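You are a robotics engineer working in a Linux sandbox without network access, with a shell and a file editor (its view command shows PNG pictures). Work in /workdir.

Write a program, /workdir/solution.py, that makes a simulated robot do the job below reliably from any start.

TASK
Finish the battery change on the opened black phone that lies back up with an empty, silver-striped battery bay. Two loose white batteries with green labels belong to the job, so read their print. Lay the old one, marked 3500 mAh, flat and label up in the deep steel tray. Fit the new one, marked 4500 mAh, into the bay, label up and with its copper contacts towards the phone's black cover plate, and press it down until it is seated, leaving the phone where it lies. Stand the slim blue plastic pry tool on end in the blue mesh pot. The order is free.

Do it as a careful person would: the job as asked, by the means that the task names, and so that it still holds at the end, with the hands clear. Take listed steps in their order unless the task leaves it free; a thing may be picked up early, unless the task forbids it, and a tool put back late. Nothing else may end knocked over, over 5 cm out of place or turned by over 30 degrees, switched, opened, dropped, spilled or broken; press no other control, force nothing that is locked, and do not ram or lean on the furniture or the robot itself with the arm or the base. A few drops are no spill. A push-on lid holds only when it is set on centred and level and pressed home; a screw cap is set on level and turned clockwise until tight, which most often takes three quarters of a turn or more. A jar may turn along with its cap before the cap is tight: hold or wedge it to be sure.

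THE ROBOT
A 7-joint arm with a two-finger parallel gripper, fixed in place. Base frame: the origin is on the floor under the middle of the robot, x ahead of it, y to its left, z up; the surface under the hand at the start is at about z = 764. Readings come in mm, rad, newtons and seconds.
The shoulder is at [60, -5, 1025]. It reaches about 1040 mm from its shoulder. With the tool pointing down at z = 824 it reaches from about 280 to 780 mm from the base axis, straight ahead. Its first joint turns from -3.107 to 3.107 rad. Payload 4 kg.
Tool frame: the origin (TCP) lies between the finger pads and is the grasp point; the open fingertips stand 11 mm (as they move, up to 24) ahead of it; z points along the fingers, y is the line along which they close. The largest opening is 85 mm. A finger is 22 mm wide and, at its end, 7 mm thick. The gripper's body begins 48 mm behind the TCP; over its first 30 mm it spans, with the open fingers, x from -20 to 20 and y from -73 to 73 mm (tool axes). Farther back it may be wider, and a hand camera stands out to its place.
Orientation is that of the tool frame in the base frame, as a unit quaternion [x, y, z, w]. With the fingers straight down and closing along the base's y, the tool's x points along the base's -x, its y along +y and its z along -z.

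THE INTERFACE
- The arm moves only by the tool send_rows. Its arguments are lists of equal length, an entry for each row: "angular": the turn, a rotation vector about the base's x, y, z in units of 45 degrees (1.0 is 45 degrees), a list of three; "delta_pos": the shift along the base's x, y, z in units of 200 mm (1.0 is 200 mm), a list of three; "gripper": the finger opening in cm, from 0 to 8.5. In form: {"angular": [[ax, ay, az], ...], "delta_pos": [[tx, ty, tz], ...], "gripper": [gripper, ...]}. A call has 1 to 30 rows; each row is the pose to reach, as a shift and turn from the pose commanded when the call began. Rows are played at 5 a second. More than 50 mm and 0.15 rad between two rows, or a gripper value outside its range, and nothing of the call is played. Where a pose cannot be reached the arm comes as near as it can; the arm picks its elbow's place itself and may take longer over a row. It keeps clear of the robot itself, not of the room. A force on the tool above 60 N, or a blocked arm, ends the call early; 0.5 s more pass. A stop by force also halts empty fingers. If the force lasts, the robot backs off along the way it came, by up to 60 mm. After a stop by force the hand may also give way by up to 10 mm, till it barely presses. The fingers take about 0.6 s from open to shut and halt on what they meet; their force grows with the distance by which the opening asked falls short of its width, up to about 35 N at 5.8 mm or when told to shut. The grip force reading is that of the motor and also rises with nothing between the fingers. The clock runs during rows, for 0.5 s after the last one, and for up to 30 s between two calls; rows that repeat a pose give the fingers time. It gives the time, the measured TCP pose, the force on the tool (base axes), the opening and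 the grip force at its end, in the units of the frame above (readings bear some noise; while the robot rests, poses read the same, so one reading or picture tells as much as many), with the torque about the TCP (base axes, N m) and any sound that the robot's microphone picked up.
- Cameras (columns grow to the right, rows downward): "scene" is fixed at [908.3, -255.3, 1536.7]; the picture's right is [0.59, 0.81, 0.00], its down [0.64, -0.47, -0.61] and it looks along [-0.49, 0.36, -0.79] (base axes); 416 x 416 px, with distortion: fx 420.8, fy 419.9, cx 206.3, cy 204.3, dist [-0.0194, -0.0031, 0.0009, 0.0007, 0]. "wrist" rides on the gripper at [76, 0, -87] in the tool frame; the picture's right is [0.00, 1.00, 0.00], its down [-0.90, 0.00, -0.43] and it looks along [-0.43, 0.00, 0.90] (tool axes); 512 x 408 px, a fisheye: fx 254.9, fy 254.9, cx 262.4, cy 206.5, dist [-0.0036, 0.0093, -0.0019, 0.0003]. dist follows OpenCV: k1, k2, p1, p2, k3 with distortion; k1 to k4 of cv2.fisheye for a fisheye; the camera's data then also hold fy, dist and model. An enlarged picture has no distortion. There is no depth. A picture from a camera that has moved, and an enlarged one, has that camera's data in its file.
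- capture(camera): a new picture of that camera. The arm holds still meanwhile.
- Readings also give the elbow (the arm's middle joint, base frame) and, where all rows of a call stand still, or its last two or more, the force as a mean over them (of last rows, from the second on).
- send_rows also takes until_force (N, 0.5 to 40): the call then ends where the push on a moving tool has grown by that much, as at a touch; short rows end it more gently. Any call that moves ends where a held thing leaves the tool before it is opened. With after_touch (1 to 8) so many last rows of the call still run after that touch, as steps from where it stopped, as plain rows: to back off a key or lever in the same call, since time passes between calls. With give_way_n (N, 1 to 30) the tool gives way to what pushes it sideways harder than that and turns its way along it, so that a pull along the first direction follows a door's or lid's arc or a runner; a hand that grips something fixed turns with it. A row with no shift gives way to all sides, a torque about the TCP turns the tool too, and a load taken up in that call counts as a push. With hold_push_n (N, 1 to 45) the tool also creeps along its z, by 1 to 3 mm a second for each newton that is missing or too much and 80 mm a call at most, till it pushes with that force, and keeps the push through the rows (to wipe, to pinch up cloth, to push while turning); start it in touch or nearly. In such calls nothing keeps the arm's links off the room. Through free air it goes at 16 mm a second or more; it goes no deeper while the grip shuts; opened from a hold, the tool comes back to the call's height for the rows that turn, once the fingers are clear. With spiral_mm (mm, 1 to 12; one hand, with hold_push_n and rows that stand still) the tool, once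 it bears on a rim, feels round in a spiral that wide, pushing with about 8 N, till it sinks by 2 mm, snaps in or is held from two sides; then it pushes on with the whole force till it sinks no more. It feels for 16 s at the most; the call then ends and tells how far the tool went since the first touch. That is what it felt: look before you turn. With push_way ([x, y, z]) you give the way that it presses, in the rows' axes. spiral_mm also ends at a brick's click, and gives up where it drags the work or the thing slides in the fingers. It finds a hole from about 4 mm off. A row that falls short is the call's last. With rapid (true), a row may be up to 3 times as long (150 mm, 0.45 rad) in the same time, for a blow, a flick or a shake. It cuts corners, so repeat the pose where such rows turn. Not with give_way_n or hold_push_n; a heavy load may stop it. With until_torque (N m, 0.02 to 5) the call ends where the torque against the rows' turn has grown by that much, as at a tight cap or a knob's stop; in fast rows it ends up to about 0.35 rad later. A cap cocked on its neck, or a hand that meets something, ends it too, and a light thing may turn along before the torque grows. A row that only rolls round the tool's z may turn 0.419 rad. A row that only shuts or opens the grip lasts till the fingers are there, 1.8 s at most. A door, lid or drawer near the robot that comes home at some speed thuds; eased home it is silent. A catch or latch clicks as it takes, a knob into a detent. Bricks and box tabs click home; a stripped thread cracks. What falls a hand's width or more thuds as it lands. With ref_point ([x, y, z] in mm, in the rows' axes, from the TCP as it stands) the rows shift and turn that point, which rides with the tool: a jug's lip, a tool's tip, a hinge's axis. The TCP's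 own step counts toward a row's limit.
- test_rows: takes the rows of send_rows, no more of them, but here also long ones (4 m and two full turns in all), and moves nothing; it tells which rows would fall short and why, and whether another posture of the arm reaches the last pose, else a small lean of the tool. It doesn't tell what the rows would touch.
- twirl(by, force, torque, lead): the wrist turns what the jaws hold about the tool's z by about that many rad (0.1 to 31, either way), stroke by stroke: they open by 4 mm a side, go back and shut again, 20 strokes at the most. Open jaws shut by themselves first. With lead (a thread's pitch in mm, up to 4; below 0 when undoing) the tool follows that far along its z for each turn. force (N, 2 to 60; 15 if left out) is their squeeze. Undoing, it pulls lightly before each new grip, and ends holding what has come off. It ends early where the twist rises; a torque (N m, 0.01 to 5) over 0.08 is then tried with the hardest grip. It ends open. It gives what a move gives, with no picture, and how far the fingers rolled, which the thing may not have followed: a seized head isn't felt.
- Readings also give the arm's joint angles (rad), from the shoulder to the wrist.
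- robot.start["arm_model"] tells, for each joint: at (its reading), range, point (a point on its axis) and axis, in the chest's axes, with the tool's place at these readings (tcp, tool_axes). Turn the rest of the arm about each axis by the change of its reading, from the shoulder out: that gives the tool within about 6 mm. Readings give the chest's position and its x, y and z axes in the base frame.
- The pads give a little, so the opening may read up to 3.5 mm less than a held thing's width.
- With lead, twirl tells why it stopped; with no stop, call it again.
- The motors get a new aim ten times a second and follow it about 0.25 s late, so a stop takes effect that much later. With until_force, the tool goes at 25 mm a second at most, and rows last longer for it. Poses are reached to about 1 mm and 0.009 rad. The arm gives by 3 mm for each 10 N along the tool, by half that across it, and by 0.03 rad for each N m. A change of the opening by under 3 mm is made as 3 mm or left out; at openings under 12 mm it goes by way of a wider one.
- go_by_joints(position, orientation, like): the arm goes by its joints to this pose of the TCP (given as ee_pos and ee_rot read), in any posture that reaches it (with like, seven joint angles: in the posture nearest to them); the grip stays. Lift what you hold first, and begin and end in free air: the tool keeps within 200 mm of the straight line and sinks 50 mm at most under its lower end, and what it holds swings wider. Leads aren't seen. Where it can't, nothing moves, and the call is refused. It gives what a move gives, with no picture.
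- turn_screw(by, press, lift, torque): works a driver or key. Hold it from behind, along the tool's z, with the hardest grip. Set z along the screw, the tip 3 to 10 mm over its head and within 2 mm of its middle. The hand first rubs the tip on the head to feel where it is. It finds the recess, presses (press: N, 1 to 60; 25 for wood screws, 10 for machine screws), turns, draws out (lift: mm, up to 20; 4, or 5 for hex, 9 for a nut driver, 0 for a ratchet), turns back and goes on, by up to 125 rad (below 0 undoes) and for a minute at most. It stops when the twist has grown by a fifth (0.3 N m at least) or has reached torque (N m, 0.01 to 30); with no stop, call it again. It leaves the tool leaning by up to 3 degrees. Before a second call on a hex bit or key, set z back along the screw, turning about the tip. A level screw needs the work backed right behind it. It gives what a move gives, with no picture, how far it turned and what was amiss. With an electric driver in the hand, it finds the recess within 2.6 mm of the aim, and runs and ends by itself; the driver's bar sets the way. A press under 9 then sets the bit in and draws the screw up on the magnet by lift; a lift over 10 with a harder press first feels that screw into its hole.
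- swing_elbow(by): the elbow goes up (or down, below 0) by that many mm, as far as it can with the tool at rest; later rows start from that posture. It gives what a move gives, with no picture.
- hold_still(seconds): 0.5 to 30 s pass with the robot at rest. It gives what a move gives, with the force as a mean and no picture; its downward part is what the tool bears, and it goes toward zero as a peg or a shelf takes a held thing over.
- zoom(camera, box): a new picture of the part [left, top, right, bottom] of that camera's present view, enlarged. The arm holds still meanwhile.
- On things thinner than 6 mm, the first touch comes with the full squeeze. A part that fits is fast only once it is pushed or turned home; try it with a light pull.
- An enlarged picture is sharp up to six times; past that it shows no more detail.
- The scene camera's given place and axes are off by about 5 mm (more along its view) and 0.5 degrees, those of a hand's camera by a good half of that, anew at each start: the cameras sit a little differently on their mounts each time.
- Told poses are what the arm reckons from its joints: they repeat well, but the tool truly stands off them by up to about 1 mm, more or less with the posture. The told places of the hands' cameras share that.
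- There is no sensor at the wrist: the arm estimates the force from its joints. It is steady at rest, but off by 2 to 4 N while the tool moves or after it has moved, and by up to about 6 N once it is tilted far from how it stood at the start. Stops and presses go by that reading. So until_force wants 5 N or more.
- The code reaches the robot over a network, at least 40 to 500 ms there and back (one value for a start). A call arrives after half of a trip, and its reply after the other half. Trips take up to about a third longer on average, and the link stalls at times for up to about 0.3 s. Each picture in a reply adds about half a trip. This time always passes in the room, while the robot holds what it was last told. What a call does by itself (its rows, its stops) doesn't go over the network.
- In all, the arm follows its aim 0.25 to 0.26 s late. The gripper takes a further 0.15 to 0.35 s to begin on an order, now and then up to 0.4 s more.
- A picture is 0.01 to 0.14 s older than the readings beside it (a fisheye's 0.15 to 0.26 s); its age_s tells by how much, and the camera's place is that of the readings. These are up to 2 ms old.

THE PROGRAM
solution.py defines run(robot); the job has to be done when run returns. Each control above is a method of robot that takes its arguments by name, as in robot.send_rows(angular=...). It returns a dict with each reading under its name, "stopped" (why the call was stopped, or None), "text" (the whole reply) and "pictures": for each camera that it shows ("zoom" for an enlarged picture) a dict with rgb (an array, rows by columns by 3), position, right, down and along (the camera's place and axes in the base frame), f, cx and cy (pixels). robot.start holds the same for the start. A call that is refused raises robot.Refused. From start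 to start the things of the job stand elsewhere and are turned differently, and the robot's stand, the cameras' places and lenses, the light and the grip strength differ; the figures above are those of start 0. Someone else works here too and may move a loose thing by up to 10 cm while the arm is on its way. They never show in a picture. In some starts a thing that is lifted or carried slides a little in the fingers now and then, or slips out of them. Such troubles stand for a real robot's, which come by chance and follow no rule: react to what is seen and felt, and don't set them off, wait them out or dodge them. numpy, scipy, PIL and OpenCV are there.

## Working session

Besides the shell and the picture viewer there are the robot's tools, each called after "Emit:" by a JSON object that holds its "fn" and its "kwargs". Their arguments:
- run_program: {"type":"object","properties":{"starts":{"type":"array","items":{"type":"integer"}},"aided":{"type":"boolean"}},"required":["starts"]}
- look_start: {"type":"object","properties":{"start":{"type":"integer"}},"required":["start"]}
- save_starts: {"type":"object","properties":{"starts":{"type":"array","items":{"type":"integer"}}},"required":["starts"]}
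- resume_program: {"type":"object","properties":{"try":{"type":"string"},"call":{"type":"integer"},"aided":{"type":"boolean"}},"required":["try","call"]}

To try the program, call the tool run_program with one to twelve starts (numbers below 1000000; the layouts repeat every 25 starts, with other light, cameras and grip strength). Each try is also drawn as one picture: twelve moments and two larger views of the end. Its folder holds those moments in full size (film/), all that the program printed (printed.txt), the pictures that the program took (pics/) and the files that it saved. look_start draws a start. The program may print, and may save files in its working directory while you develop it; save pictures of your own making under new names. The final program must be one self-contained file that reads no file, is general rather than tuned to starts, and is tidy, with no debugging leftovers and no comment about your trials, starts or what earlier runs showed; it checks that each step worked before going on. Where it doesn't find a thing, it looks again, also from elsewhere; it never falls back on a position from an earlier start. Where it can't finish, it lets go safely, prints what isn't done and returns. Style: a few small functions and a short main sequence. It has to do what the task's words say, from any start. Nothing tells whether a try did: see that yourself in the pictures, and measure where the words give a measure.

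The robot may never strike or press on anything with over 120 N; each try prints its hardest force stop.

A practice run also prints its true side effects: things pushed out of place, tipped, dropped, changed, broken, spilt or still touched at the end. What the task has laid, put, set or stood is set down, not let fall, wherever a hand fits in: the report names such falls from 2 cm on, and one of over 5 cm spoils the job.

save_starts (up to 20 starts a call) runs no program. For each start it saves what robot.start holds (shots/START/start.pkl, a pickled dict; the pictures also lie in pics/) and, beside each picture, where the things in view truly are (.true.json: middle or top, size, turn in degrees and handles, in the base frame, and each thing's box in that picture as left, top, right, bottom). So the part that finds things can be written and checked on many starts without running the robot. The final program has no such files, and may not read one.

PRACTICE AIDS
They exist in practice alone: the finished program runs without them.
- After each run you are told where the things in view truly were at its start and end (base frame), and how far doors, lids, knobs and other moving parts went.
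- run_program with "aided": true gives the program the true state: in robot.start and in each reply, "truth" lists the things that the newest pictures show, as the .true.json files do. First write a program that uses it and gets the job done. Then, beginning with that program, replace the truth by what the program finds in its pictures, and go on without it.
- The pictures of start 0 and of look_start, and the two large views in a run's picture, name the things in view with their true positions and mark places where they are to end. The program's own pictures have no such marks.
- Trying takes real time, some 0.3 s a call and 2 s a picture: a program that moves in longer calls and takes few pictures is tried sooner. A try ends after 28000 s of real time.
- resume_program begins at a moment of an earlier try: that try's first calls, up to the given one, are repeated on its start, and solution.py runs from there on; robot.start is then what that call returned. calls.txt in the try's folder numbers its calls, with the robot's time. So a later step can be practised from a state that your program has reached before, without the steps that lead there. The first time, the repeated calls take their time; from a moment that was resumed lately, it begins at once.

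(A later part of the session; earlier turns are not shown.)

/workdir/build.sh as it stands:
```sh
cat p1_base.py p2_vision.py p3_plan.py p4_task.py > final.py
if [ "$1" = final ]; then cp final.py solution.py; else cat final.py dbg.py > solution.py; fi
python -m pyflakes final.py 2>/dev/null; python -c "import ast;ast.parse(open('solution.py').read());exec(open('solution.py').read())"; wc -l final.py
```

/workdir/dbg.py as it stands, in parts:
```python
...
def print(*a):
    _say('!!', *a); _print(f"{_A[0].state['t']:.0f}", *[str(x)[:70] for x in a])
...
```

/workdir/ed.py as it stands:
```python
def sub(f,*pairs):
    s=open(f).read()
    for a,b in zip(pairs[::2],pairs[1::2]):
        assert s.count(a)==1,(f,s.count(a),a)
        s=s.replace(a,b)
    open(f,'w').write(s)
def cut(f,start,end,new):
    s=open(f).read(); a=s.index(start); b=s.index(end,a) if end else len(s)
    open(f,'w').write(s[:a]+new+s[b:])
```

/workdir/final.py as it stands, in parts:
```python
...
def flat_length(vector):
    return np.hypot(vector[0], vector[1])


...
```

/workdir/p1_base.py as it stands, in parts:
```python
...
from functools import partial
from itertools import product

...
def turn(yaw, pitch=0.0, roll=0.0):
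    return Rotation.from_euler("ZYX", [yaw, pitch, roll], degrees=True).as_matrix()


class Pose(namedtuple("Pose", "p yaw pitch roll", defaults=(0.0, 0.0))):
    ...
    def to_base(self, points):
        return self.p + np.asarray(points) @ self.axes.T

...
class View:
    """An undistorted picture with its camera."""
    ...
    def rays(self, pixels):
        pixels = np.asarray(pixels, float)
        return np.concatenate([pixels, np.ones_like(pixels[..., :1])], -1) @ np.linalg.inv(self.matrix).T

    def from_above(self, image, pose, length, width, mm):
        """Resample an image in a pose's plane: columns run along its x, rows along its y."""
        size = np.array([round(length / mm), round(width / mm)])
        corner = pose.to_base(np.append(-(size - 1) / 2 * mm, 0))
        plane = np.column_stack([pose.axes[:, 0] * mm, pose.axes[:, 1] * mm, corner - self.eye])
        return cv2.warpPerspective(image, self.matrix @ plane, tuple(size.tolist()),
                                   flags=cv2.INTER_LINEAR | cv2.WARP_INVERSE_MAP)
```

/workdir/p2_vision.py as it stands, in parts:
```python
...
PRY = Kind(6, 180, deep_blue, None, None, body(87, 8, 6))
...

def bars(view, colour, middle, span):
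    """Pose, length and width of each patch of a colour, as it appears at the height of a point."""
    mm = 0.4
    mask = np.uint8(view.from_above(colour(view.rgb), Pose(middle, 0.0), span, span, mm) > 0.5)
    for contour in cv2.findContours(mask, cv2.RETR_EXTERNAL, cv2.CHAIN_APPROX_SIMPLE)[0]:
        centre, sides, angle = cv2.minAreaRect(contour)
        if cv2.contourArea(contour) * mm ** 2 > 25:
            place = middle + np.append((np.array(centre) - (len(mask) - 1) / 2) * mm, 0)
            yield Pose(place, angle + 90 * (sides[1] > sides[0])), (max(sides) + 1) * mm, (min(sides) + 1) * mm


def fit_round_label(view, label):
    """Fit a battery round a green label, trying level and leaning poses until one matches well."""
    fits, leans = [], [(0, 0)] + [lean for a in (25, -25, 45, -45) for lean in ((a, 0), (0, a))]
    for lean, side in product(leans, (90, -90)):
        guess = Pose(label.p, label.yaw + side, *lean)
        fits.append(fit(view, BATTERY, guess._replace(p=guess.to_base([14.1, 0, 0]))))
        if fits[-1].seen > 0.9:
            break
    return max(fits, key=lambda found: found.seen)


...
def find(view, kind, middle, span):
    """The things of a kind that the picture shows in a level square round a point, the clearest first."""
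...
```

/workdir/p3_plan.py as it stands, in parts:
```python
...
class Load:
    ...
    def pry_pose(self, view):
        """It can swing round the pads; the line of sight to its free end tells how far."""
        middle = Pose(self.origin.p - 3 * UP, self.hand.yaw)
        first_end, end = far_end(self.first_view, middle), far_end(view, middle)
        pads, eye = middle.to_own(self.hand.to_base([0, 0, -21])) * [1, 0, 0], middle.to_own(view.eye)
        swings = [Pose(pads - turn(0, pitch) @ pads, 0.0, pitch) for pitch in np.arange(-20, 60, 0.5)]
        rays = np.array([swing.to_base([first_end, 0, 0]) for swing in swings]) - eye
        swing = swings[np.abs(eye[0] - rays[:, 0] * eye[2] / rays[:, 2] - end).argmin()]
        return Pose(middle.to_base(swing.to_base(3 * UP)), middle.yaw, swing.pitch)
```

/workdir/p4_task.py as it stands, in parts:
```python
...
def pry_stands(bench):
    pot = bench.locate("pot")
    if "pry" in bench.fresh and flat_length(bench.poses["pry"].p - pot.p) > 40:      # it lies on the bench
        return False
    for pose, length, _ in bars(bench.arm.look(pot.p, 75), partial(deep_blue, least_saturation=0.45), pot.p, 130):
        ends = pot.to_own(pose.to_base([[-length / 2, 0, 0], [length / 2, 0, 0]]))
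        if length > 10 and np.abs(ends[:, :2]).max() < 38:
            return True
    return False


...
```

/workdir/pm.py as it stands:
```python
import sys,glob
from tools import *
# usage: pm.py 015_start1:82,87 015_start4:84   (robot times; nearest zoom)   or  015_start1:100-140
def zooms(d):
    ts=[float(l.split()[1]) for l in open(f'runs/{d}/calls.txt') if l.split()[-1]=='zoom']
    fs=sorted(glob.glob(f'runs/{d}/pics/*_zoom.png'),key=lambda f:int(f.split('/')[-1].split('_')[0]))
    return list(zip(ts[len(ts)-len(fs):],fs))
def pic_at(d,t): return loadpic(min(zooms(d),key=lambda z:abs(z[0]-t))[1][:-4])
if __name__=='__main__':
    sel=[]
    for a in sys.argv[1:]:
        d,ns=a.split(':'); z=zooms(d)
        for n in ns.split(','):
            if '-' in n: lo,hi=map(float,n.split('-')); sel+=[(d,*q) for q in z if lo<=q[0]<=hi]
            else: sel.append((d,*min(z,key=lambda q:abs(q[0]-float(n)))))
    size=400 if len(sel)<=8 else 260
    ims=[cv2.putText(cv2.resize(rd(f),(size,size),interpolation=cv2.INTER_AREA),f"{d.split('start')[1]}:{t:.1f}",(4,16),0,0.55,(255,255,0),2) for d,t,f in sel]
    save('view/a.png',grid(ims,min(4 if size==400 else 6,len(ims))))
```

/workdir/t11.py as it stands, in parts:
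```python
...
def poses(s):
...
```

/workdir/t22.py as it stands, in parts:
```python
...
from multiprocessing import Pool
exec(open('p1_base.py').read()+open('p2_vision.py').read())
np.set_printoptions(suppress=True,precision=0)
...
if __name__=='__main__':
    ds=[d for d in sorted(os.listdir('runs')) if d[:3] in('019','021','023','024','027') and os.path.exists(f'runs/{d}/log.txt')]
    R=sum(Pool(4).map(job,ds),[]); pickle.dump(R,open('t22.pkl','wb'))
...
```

View /workdir/view/a.png

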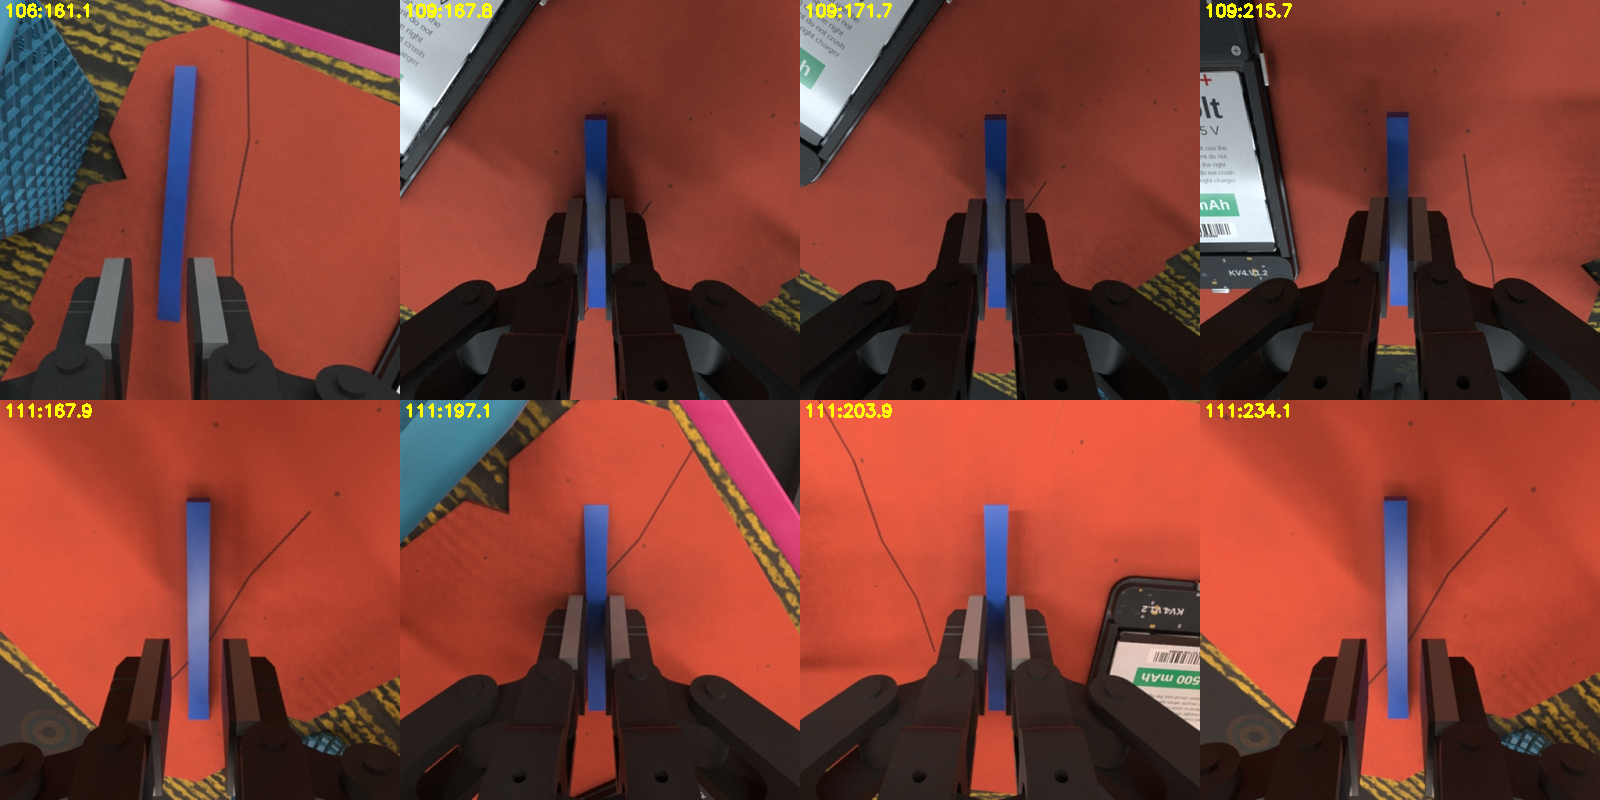

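```bash
cd /workdir && python - <<'EOF'
from ed import *
sub('p1_base.py',"from itertools import product","from itertools import combinations, product")
cut('p2_vision.py','def bars(view, colour, middle, span):','def fit_round_label','''def bars(view, colour, middle, span):
    """Pose, length and width of each patch of a colour, as it appears at the height of a point.

    Glare can cut a bar in two, so pairs of patches that fill much of their common outline count as well.
    """
    mm = 0.4
    mask = np.uint8(view.from_above(colour(view.rgb), Pose(middle, 0.0), span, span, mm) > 0.5)
    patches = [patch for patch in cv2.findContours(mask, cv2.RETR_EXTERNAL, cv2.CHAIN_APPROX_SIMPLE)[0]
               if cv2.contourArea(patch) * mm ** 2 > 25]
    for group in [*combinations(patches, 2), *combinations(patches, 1)]:
        centre, sides, angle = cv2.minAreaRect(np.vstack(group))
        if len(group) == 1 or sum(map(cv2.contourArea, group)) > 0.45 * sides[0] * sides[1]:
            place = middle + np.append((np.array(centre) - (len(mask) - 1) / 2) * mm, 0)
            yield Pose(place, angle + 90 * (sides[1] > sides[0])), (max(sides) + 1) * mm, (min(sides) + 1) * mm


''')
sub('p3_plan.py','''        swings = [Pose(pads - turn(0, pitch) @ pads, 0.0, pitch) for pitch in np.arange(-20, 60, 0.5)]
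''','''        pitches = np.arange(-20, 60, 0.5)
        swings = [Pose(pads - turn(0, pitch) @ pads, 0.0, pitch) for pitch in pitches]
''','''        swing = swings[np.abs(eye[0] - rays[:, 0] * eye[2] / rays[:, 2] - end).argmin()]
''','''        misses = np.abs(eye[0] - rays[:, 0] * eye[2] / rays[:, 2] - end)
        swing = swings[np.argmin(misses + 0.06 * np.abs(pitches))]      # where two swings fit, the smaller
''')
EOF
sh build.sh; cat > t27.py <<'EOF'
from pm import *
exec(open('p1_base.py').read()+open('p2_vision.py').read())
np.set_printoptions(suppress=True,precision=1)
for t in 167.9,234.1,296:
    v=View(pic_at('031_start111',t)); print(t,find(v,PRY,np.array([699,-42,773.]),30))
# sensitivity of the apparent end to a swing, for the middle and the end grip
for place,pitch in (0,0),(0,-24),(-17,-12),(-36.5,-30):
    axes=turn(0,pitch); tip=axes@[11*np.sign(pitch),0,-24.2]; p=np.array([place,0,-3.])-tip
    pads=(p+axes@[0,0,-21])*[1,0,0]; eye=p+axes@[76,0,87]; out=[]
    for a in -10,0,10,20,30,45:
        r=Pose(pads-turn(0,a)@pads,0.,a).to_base([43.5,0,0])-eye; out.append(eye[0]-r[0]*eye[2]/r[2])
    print(place,pitch,np.array(out))
EOF
python t27.py; sed -i "s/V={.*/V={'242':deep_blue}/; s/in('019','021','023','024','027')/in('023','024','027','031')/" t22.py; timeout 500 python t22.py
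```

```text
1079 final.py
167.9 [Pose(p=array([696.9, -39.9, 773. ]), yaw=94.94301080703735, pitch=0.0, roll=0.0)]
234.1 [Pose(p=array([696.5, -39.5, 773. ]), yaw=93.95564556121826, pitch=0.0, roll=0.0)]
296 [Pose(p=array([696.3, -40. , 773. ]), yaw=93.31342554092407, pitch=0.0, roll=0.0)]
0 0 [40.4 43.5 45.  45.1 44.1 40.8]
0 -24 [43.4 43.5 42.6 40.8 38.3 33.5]
-17 -12 [42.6 43.5 42.9 41.  38.1 32.4]
-36.5 -30 [48.4 43.5 37.4 30.6 23.3 11.8]
242 near 193 len [47. 68. 84. 85. 88. 92.] wid [ 6.  7.  8. 11. 12.] n>77 179
   false: 9 [('42', 612, 63, 12, 40), ('42', 634, 62, 14, 39), ('42', 657, 64, 13, 40), ('42', 680, 60, 13, 41), ('42', 726, 63, 12, 39), ('42', 748, 64, 13, 40), ('42', 796, 60, 14, 41), ('42', 842, 62, 12, 41), ('111', 406, 74, 13, 22)]
242 far 54 len [46. 54. 71. 82. 85. 87.] wid [ 6.  6.  7. 12. 13.] n>77 39
   false: 1 [('102', 336, 77, 13, 781)]
```

```bash
cd /workdir && python - <<'EOF'
from ed import *
sub('p3_plan.py',"np.argmin(misses + 0.06 * np.abs(pitches))]      # where two swings fit, the smaller","np.argmin(misses + 0.35 * np.abs(pitches))]      # a swing counts only where it clearly shows")
sub('p4_task.py','flat_length(bench.poses["pry"].p - pot.p) > 40:','flat_length(bench.poses["pry"].p - pot.p) > 60:')
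EOF
sh build.sh
```

```text
1079 final.py
```

Emit:
{"fn": "run_program", "kwargs": {"starts": [112,113,114,115,116,117]}}

```text
start 112: the program ran to its end; ended at 216 s after 128 calls; force stops 0; side effects: none; picture: runs/032_start112/film.png
truly, at the start (base frame, mm): old 3500 mAh battery middle [580.0, 227.0, 766.0], turned -45.0 degrees; inside of the steel wash tray top [454.0, 147.0, 767.0], turned -133.0 degrees; smartphone middle [594.0, 85.0, 770.0], turned -45.0 degrees; pry tool middle [639.0, -51.0, 770.0], turned -54.0 degrees; blue tool pot top [693.0, -113.0, 767.0], turned -45.0 degrees; steel wash tray middle [454.0, 147.0, 779.0], turned -133.0 degrees; small work mat top [622.0, 37.0, 767.0], turned -45.0 degrees; board shield middle [629.0, 120.0, 773.0], turned -45.0 degrees; mesh tool pot middle [693.0, -113.0, 808.0], turned -45.0 degrees; shallow bench drawer middle [548.0, 143.0, 707.0], slid to 0.0 (shut 0.0, open 270.0); new 4500 mAh battery middle [712.0, 54.0, 769.0], turned -45.0 degrees; heat button middle [362.0, 322.0, 819.0], slid to -0.0 (shut 0.0, open 2.0); vacuum button middle [364.0, 321.0, 792.0], slid to -0.0 (shut 0.0, open 2.0); usb plug middle [432.0, 323.0, 767.0], turned -57.0 degrees; spare parts box middle [765.0, 297.0, 1024.0], turned -45.0 degrees; spare parts box middle [698.0, 363.0, 1024.0], turned -44.0 degrees
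truly, at the end (base frame, mm): old 3500 mAh battery middle [455.0, 147.0, 770.0], turned 47.0 degrees; inside of the steel wash tray top [454.0, 147.0, 767.0], turned -133.0 degrees; smartphone middle [594.0, 85.0, 770.0], turned -45.0 degrees; pry tool middle [708.0, -99.0, 811.0], turned 135.0 degrees; blue tool pot top [693.0, -113.0, 767.0], turned -45.0 degrees; mesh tool pot middle [693.0, -113.0, 808.0], turned -45.0 degrees; small work mat top [622.0, 37.0, 767.0], turned -45.0 degrees; new 4500 mAh battery middle [581.0, 72.0, 772.0], turned -45.0 degrees; board shield middle [629.0, 120.0, 773.0], turned -45.0 degrees; bent tweezers middle [834.0, -34.0, 765.0], turned -36.0 degrees; display frame middle [845.0, -141.0, 767.0], turned -32.0 degrees; bent tweezer leg middle [841.0, -35.0, 765.0], turned to -0.0 degrees (shut 0.0, open 5.0); thick usb plug middle [835.0, -205.0, 774.0], turned 25.0 degrees; steel wash tray middle [454.0, 147.0, 779.0], turned -133.0 degrees; shallow bench drawer middle [548.0, 143.0, 707.0], slid to 0.0 (shut 0.0, open 270.0); crumpled tissue middle [881.0, 18.0, 773.0], its own corners [[843.0, 14.0, 764.0], [887.0, -15.0, 765.0], [921.0, 22.0, 772.0], [878.0, 53.0, 768.0]], 86% lying open
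truly, parts that move: shallow bench drawer slides from 0 (shut) to 270 (open) mm: 0 at the start, 0 to 0 on the way, 0 at the end; heat button slides from 0 (shut) to 2 (open) mm: -0 at the start, -0 to -0 on the way, -0 at the end; vacuum button slides from 0 (shut) to 2 (open) mm: -0 at the start, -0 to -0 on the way, -0 at the end; earbud case lid turns from 0 (shut) to 100 (open) degrees: -0 at the start, -0 to -0 on the way, -0 at the end; white phone charging port slides from 0 (shut) to 0 (open) mm: 0 at the start, 0 to 0 on the way, 0 at the end; white phone power key slides from 0 (shut) to 0 (open) mm: -0 at the start, -0 to -0 on the way, -0 at the end; bent tweezer leg turns from 0 (shut) to 5 (open) degrees: -0 at the start, -0 to -0 on the way, -0 at the end; ninety degree key slides from 0 (shut) to 2 (open) mm: -0 at the start, -0 to -0 on the way, -0 at the end
215 all done

start 113: the program ran to its end; ended at 257 s after 151 calls; force stops 0; side effects: none; picture: runs/032_start113/film.png
truly, at the start (base frame, mm): old 3500 mAh battery middle [615.0, 333.0, 766.0], turned -45.0 degrees; inside of the steel wash tray top [459.0, 258.0, 767.0], turned -82.0 degrees; smartphone middle [643.0, 202.0, 770.0], turned -48.0 degrees; pry tool middle [640.0, 68.0, 770.0], turned 154.0 degrees; blue tool pot top [728.0, -7.0, 767.0], turned -45.0 degrees; mesh tool pot middle [728.0, -7.0, 808.0], turned -45.0 degrees; small work mat top [658.0, 143.0, 767.0], turned -45.0 degrees; new 4500 mAh battery middle [747.0, 160.0, 769.0], turned -45.0 degrees; board shield middle [679.0, 235.0, 773.0], turned -48.0 degrees; steel wash tray middle [459.0, 258.0, 779.0], turned -82.0 degrees; shallow bench drawer middle [584.0, 249.0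, 707.0], slid to 0.0 (shut 0.0, open 270.0); thick usb plug middle [871.0, -99.0, 774.0], turned 25.0 degrees; display frame middle [881.0, -35.0, 767.0], turned -32.0 degrees; bent tweezers middle [870.0, 72.0, 765.0], turned -36.0 degrees; bent tweezer leg middle [876.0, 72.0, 765.0], turned to -0.0 degrees (shut 0.0, open 5.0)
truly, at the end (base frame, mm): old 3500 mAh battery middle [459.0, 259.0, 770.0], turned 96.0 degrees; inside of the steel wash tray top [459.0, 258.0, 767.0], turned -82.0 degrees; smartphone middle [643.0, 202.0, 770.0], turned -48.0 degrees; pry tool middle [741.0, 7.0, 811.0], turned -45.0 degrees; blue tool pot top [728.0, -7.0, 767.0], turned -45.0 degrees; mesh tool pot middle [728.0, -7.0, 808.0], turned -45.0 degrees; small work mat top [658.0, 143.0, 767.0], turned -45.0 degrees; new 4500 mAh battery middle [629.0, 190.0, 772.0], turned -47.0 degrees; board shield middle [679.0, 235.0, 773.0], turned -48.0 degrees; display frame middle [881.0, -35.0, 767.0], turned -32.0 degrees; thick usb plug middle [871.0, -99.0, 774.0], turned 25.0 degrees; bent tweezers middle [870.0, 72.0, 765.0], turned -36.0 degrees; bent tweezer leg middle [876.0, 72.0, 765.0], turned to -0.0 degrees (shut 0.0, open 5.0); shallow bench drawer middle [584.0, 249.0, 707.0], slid to 0.0 (shut 0.0, open 270.0); steel wash tray middle [459.0, 258.0, 779.0], turned -82.0 degrees; crumpled tissue middle [916.0, 124.0, 773.0], its own corners [[879.0, 120.0, 764.0], [923.0, 91.0, 765.0], [957.0, 128.0, 772.0], [913.0, 159.0, 768.0]], 86% lying open
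truly, parts that move: shallow bench drawer slides from 0 (shut) to 270 (open) mm: 0 at the start, 0 to 0 on the way, 0 at the end; bent tweezer leg turns from 0 (shut) to 5 (open) degrees: -0 at the start, -0 to -0 on the way, -0 at the end; vacuum button slides from 0 (shut) to 2 (open) mm: -0 at the start, -0 to -0 on the way, -0 at the end; heat button slides from 0 (shut) to 2 (open) mm: -0 at the start, -0 to -0 on the way, -0 at the end; white phone power key slides from 0 (shut) to 0 (open) mm: -0 at the start, -0 to -0 on the way, -0 at the end; earbud case lid turns from 0 (shut) to 100 (open) degrees: -0 at the start, -0 to -0 on the way, -0 at the end; white phone charging port slides from 0 (shut) to 0 (open) mm: 0 at the start, 0 to 0 on the way, 0 at the end
257 all done

start 114: the program ran to its end; ended at 354 s after 193 calls; force stops 0; side effects: none; picture: runs/032_start114/film.png
truly, at the start (base frame, mm): old 3500 mAh battery middle [474.0, 332.0, 766.0], turned -45.0 degrees; inside of the steel wash tray top [302.0, 272.0, 767.0], turned -115.0 degrees; smartphone middle [473.0, 202.0, 770.0], turned -48.0 degrees; pry tool middle [517.0, 44.0, 770.0], turned -39.0 degrees; blue tool pot top [587.0, -7.0, 767.0], turned -45.0 degrees; mesh tool pot middle [587.0, -7.0, 808.0], turned -45.0 degrees; thick usb plug middle [729.0, -99.0, 774.0], turned 25.0 degrees; small work mat top [516.0, 143.0, 767.0], turned -45.0 degrees
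truly, at the end (base frame, mm): old 3500 mAh battery middle [302.0, 273.0, 770.0], turned -114.0 degrees; inside of the steel wash tray top [302.0, 272.0, 767.0], turned -115.0 degrees; smartphone middle [473.0, 202.0, 770.0], turned -48.0 degrees; pry tool middle [600.0, 10.0, 810.0], turned 136.0 degrees; blue tool pot top [587.0, -7.0, 767.0], turned -45.0 degrees; mesh tool pot middle [587.0, -7.0, 808.0], turned -45.0 degrees; small work mat top [516.0, 143.0, 767.0], turned -45.0 degrees; new 4500 mAh battery middle [460.0, 190.0, 772.0], turned -48.0 degrees; board shield middle [510.0, 234.0, 773.0], turned -48.0 degrees; display frame middle [739.0, -35.0, 767.0], turned -32.0 degrees; thick usb plug middle [729.0, -99.0, 774.0], turned 25.0 degrees; bent tweezers middle [728.0, 72.0, 765.0], turned -36.0 degrees; bent tweezer leg middle [735.0, 71.0, 765.0], turned to -0.0 degrees (shut 0.0, open 5.0); shallow bench drawer middle [442.0, 249.0, 707.0], slid to 0.0 (shut 0.0, open 270.0); crumpled tissue middle [775.0, 124.0, 773.0], its own corners [[737.0, 119.0, 764.0], [781.0, 91.0, 765.0], [815.0, 128.0, 772.0], [772.0, 158.0, 768.0]], 86% lying open; steel wash tray middle [302.0, 272.0, 779.0], turned -115.0 degrees
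truly, parts that move: shallow bench drawer slides from 0 (shut) to 270 (open) mm: 0 at the start, 0 to 0 on the way, 0 at the end; vacuum button slides from 0 (shut) to 2 (open) mm: -0 at the start, -0 to -0 on the way, -0 at the end; earbud case lid turns from 0 (shut) to 100 (open) degrees: -0 at the start, -0 to -0 on the way, -0 at the end; white phone charging port slides from 0 (shut) to 0 (open) mm: 0 at the start, 0 to 0 on the way, 0 at the end; white phone power key slides from 0 (shut) to 0 (open) mm: -0 at the start, -0 to -0 on the way, -0 at the end; heat button slides from 0 (shut) to 2 (open) mm: -0 at the start, -0 to -0 on the way, -0 at the end; bent tweezer leg turns from 0 (shut) to 5 (open) degrees: -0 at the start, -0 to -0 on the way, -0 at the end
71 trouble: stopped in row 6: the held thing left the tool
125 trouble: stopped in row 5: the held thing left the tool
155 trouble: stopped in row 5: the held thing left the tool
185 trouble: stopped in row 10: the held thing left the tool
280 trouble: stopped in row 24: the held thing left the tool
353 all done

start 115: the program ran to its end; ended at 216 s after 125 calls; force stops 0; side effects: none; picture: runs/032_start115/film.png
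truly, at the start (base frame, mm): old 3500 mAh battery middle [580.0, 368.0, 766.0], turned -45.0 degrees; inside of the steel wash tray top [424.0, 339.0, 767.0], turned 45.0 degrees; smartphone middle [594.0, 226.0, 770.0], turned -45.0 degrees; pry tool middle [616.0, 86.0, 770.0], turned -112.0 degrees; heat button middle [362.0, 464.0, 819.0], slid to -0.0 (shut 0.0, open 2.0); phone back cover middle [259.0, 445.0, 767.0], turned -45.0 degrees; vacuum button middle [364.0, 462.0, 792.0], slid to -0.0 (shut 0.0, open 2.0); perforated silicone pad middle [386.0, 568.0, 863.0], turned -46.0 degrees; steel wash tray middle [424.0, 339.0, 779.0], turned 45.0 degrees; usb plug middle [432.0, 464.0, 767.0], turned -57.0 degrees; earbud case lid middle [464.0, 485.0, 779.0], turned to -0.0 degrees (shut 0.0, open 100.0); long usb lead middle [217.0, 664.0, 836.0]; earbud case middle [464.0, 485.0, 767.0], turned -45.0 degrees; screen separator middle [432.0, 609.0, 814.0], turned -45.0 degrees; separator cord middle [466.0, 659.0, 836.0]; jar lid middle [591.0, 540.0, 847.0], turned -45.0 degrees
truly, at the end (base frame, mm): old 3500 mAh battery middle [424.0, 339.0, 770.0], turned 45.0 degrees; inside of the steel wash tray top [424.0, 339.0, 767.0], turned 45.0 degrees; smartphone middle [594.0, 226.0, 770.0], turned -45.0 degrees; pry tool middle [717.0, 50.0, 811.0], turned 131.0 degrees; blue tool pot top [702.0, 37.0, 767.0], turned -142.0 degrees; mesh tool pot middle [702.0, 37.0, 808.0], turned -142.0 degrees; small work mat top [622.0, 178.0, 767.0], turned -45.0 degrees; new 4500 mAh battery middle [581.0, 214.0, 772.0], turned -45.0 degrees; board shield middle [629.0, 261.0, 773.0], turned -45.0 degrees; display frame middle [845.0, 0.0, 767.0], turned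 -32.0 degrees; thick usb plug middle [835.0, -64.0, 774.0], turned 25.0 degrees; bent tweezers middle [834.0, 107.0, 765.0], turned -36.0 degrees; bent tweezer leg middle [841.0, 107.0, 765.0], turned to -0.0 degrees (shut 0.0, open 5.0); crumpled tissue middle [881.0, 159.0, 773.0], its own corners [[843.0, 155.0, 764.0], [887.0, 126.0, 765.0], [921.0, 163.0, 772.0], [878.0, 194.0, 768.0]], 86% lying open; shallow bench drawer middle [548.0, 284.0, 707.0], slid to 0.0 (shut 0.0, open 270.0); rubber sheet middle [911.0, -42.0, 762.0], turned -45.0 degrees
truly, parts that move: heat button slides from 0 (shut) to 2 (open) mm: -0 at the start, -0 to -0 on the way, -0 at the end; vacuum button slides from 0 (shut) to 2 (open) mm: -0 at the start, -0 to -0 on the way, -0 at the end; earbud case lid turns from 0 (shut) to 100 (open) degrees: -0 at the start, -0 to -0 on the way, -0 at the end; shallow bench drawer slides from 0 (shut) to 270 (open) mm: 0 at the start, 0 to 0 on the way, 0 at the end; white phone charging port slides from 0 (shut) to 0 (open) mm: 0 at the start, 0 to 0 on the way, -0 at the end; white phone power key slides from 0 (shut) to 0 (open) mm: -0 at the start, -0 to -0 on the way, -0 at the end; bent tweezer leg turns from 0 (shut) to 5 (open) degrees: -0 at the start, -0 to -0 on the way, -0 at the end; earbud case charging port slides from 0 (shut) to 0 (open) mm: 0 at the start, 0 to 0 on the way, 0 at the end
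215 all done

start 116: the program ran to its end; ended at 244 s after 125 calls; force stops 0; side effects: none; picture: runs/032_start116/film.png
truly, at the start (base frame, mm): old 3500 mAh battery middle [580.0, 227.0, 766.0], turned -45.0 degrees; inside of the steel wash tray top [414.0, 174.0, 767.0], turned -9.0 degrees; smartphone middle [611.0, 91.0, 770.0], turned 125.0 degrees; pry tool middle [674.0, 2.0, 770.0], turned 43.0 degrees; blue tool pot top [693.0, -113.0, 767.0], turned -45.0 degrees; mesh tool pot middle [693.0, -113.0, 808.0], turned -45.0 degrees; board shield middle [571.0, 63.0, 773.0], turned 125.0 degrees; small work mat top [622.0, 37.0, 767.0], turned -45.0 degrees; new 4500 mAh battery middle [712.0, 54.0, 769.0], turned -45.0 degrees; thick usb plug middle [835.0, -205.0, 774.0], turned 25.0 degrees; display frame middle [845.0, -141.0, 767.0], turned -32.0 degrees
truly, at the end (base frame, mm): old 3500 mAh battery middle [420.0, 171.0, 770.0], turned -9.0 degrees; inside of the steel wash tray top [414.0, 174.0, 767.0], turned -9.0 degrees; smartphone middle [611.0, 91.0, 770.0], turned 125.0 degrees; pry tool middle [707.0, -98.0, 811.0], turned -45.0 degrees; blue tool pot top [693.0, -113.0, 767.0], turned -45.0 degrees; mesh tool pot middle [693.0, -113.0, 808.0], turned -45.0 degrees; small work mat top [622.0, 37.0, 767.0], turned -45.0 degrees; board shield middle [571.0, 63.0, 773.0], turned 125.0 degrees; new 4500 mAh battery middle [626.0, 101.0, 772.0], turned 124.0 degrees; bent tweezers middle [834.0, -34.0, 765.0], turned -36.0 degrees; display frame middle [845.0, -141.0, 767.0], turned -32.0 degrees; bent tweezer leg middle [841.0, -35.0, 765.0], turned to -0.0 degrees (shut 0.0, open 5.0); thick usb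 plug middle [835.0, -205.0, 774.0], turned 25.0 degrees; shallow bench drawer middle [548.0, 143.0, 707.0], slid to 0.0 (shut 0.0, open 270.0); crumpled tissue middle [881.0, 18.0, 773.0], its own corners [[843.0, 14.0, 764.0], [887.0, -15.0, 765.0], [921.0, 22.0, 772.0], [878.0, 53.0, 768.0]], 86% lying open; steel wash tray middle [414.0, 174.0, 779.0], turned -9.0 degrees
truly, parts that move: heat button slides from 0 (shut) to 2 (open) mm: -0 at the start, -0 to -0 on the way, -0 at the end; shallow bench drawer slides from 0 (shut) to 270 (open) mm: 0 at the start, 0 to 0 on the way, 0 at the end; earbud case lid turns from 0 (shut) to 100 (open) degrees: -0 at the start, -0 to -0 on the way, -0 at the end; white phone power key slides from 0 (shut) to 0 (open) mm: -0 at the start, -0 to -0 on the way, -0 at the end; white phone charging port slides from 0 (shut) to 0 (open) mm: 0 at the start, 0 to 0 on the way, 0 at the end; bent tweezer leg turns from 0 (shut) to 5 (open) degrees: -0 at the start, -0 to -0 on the way, -0 at the end; vacuum button slides from 0 (shut) to 2 (open) mm: -0 at the start, -0 to -0 on the way, -0 at the end; sixty degree key slides from 0 (shut) to 2 (open) mm: -0 at the start, -0 to -0 on the way, -0 at the end
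242 all done

start 117: the program ran to its end; ended at 275 s after 148 calls; force stops 0; side effects: none; picture: runs/032_start117/film.png
truly, at the start (base frame, mm): old 3500 mAh battery middle [650.0, 297.0, 766.0], turned -45.0 degrees; inside of the steel wash tray top [469.0, 243.0, 767.0], turned -13.0 degrees; smartphone middle [665.0, 156.0, 770.0], turned -45.0 degrees; pry tool middle [724.0, 87.0, 770.0], turned -102.0 degrees; blue tool pot top [764.0, -42.0, 767.0], turned -45.0 degrees; steel wash tray middle [469.0, 243.0, 779.0], turned -13.0 degrees; heat button middle [433.0, 393.0, 819.0], slid to -0.0 (shut 0.0, open 2.0); vacuum button middle [434.0, 392.0, 792.0], slid to -0.0 (shut 0.0, open 2.0); small work mat top [693.0, 108.0, 767.0], turned -45.0 degrees; board shield middle [699.0, 190.0, 773.0], turned -45.0 degrees; sixty degree key middle [408.0, 418.0, 817.0], slid to -0.0 (shut 0.0, open 2.0); shallow bench drawer middle [619.0, 213.0, 707.0], slid to 0.0 (shut 0.0, open 270.0); ninety degree key middle [408.0, 418.0, 800.0], slid to -0.0 (shut 0.0, open 2.0); phone back cover middle [330.0, 375.0, 767.0], turned -45.0 degrees; usb plug middle [503.0, 393.0, 767.0], turned -57.0 degrees; earbud case lid middle [534.0, 415.0, 779.0], turned to -0.0 degrees (shut 0.0, open 100.0)
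truly, at the end (base frame, mm): old 3500 mAh battery middle [469.0, 243.0, 770.0], turned -13.0 degrees; inside of the steel wash tray top [469.0, 243.0, 767.0], turned -13.0 degrees; smartphone middle [665.0, 156.0, 770.0], turned -45.0 degrees; pry tool middle [777.0, -28.0, 811.0], turned 135.0 degrees; blue tool pot top [764.0, -42.0, 767.0], turned -45.0 degrees; mesh tool pot middle [764.0, -42.0, 808.0], turned -45.0 degrees; small work mat top [693.0, 108.0, 767.0], turned -45.0 degrees; new 4500 mAh battery middle [652.0, 143.0, 772.0], turned -45.0 degrees; board shield middle [700.0, 191.0, 773.0], turned -45.0 degrees; display frame middle [916.0, -70.0, 767.0], turned -32.0 degrees; bent tweezers middle [905.0, 37.0, 765.0], turned -36.0 degrees; thick usb plug middle [906.0, -134.0, 774.0], turned 25.0 degrees; bent tweezer leg middle [911.0, 36.0, 765.0], turned to -0.0 degrees (shut 0.0, open 5.0); shallow bench drawer middle [619.0, 213.0, 707.0], slid to 0.0 (shut 0.0, open 270.0); crumpled tissue middle [952.0, 89.0, 773.0], its own corners [[914.0, 84.0, 764.0], [958.0, 56.0, 765.0], [992.0, 93.0, 772.0], [949.0, 123.0, 768.0]], 86% lying open; rubber sheet middle [982.0, -113.0, 762.0], turned -45.0 degrees
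truly, parts that move: heat button slides from 0 (shut) to 2 (open) mm: -0 at the start, -0 to -0 on the way, -0 at the end; vacuum button slides from 0 (shut) to 2 (open) mm: -0 at the start, -0 to -0 on the way, -0 at the end; sixty degree key slides from 0 (shut) to 2 (open) mm: -0 at the start, -0 to -0 on the way, -0 at the end; shallow bench drawer slides from 0 (shut) to 270 (open) mm: 0 at the start, 0 to 0 on the way, 0 at the end; ninety degree key slides from 0 (shut) to 2 (open) mm: -0 at the start, -0 to -0 on the way, -0 at the end; earbud case lid turns from 0 (shut) to 100 (open) degrees: -0 at the start, -0 to -0 on the way, -0 at the end; white phone charging port slides from 0 (shut) to 0 (open) mm: 0 at the start, 0 to 0 on the way, 0 at the end; white phone power key slides from 0 (shut) to 0 (open) mm: -0 at the start, -0 to -0 on the way, -0 at the end
74 trouble: stopped in row 7: the held thing left the tool
274 all done
```

```bash
cd /workdir && cmp <(cat final.py dbg.py) solution.py && echo debug-build
```

```text
debug-build
```

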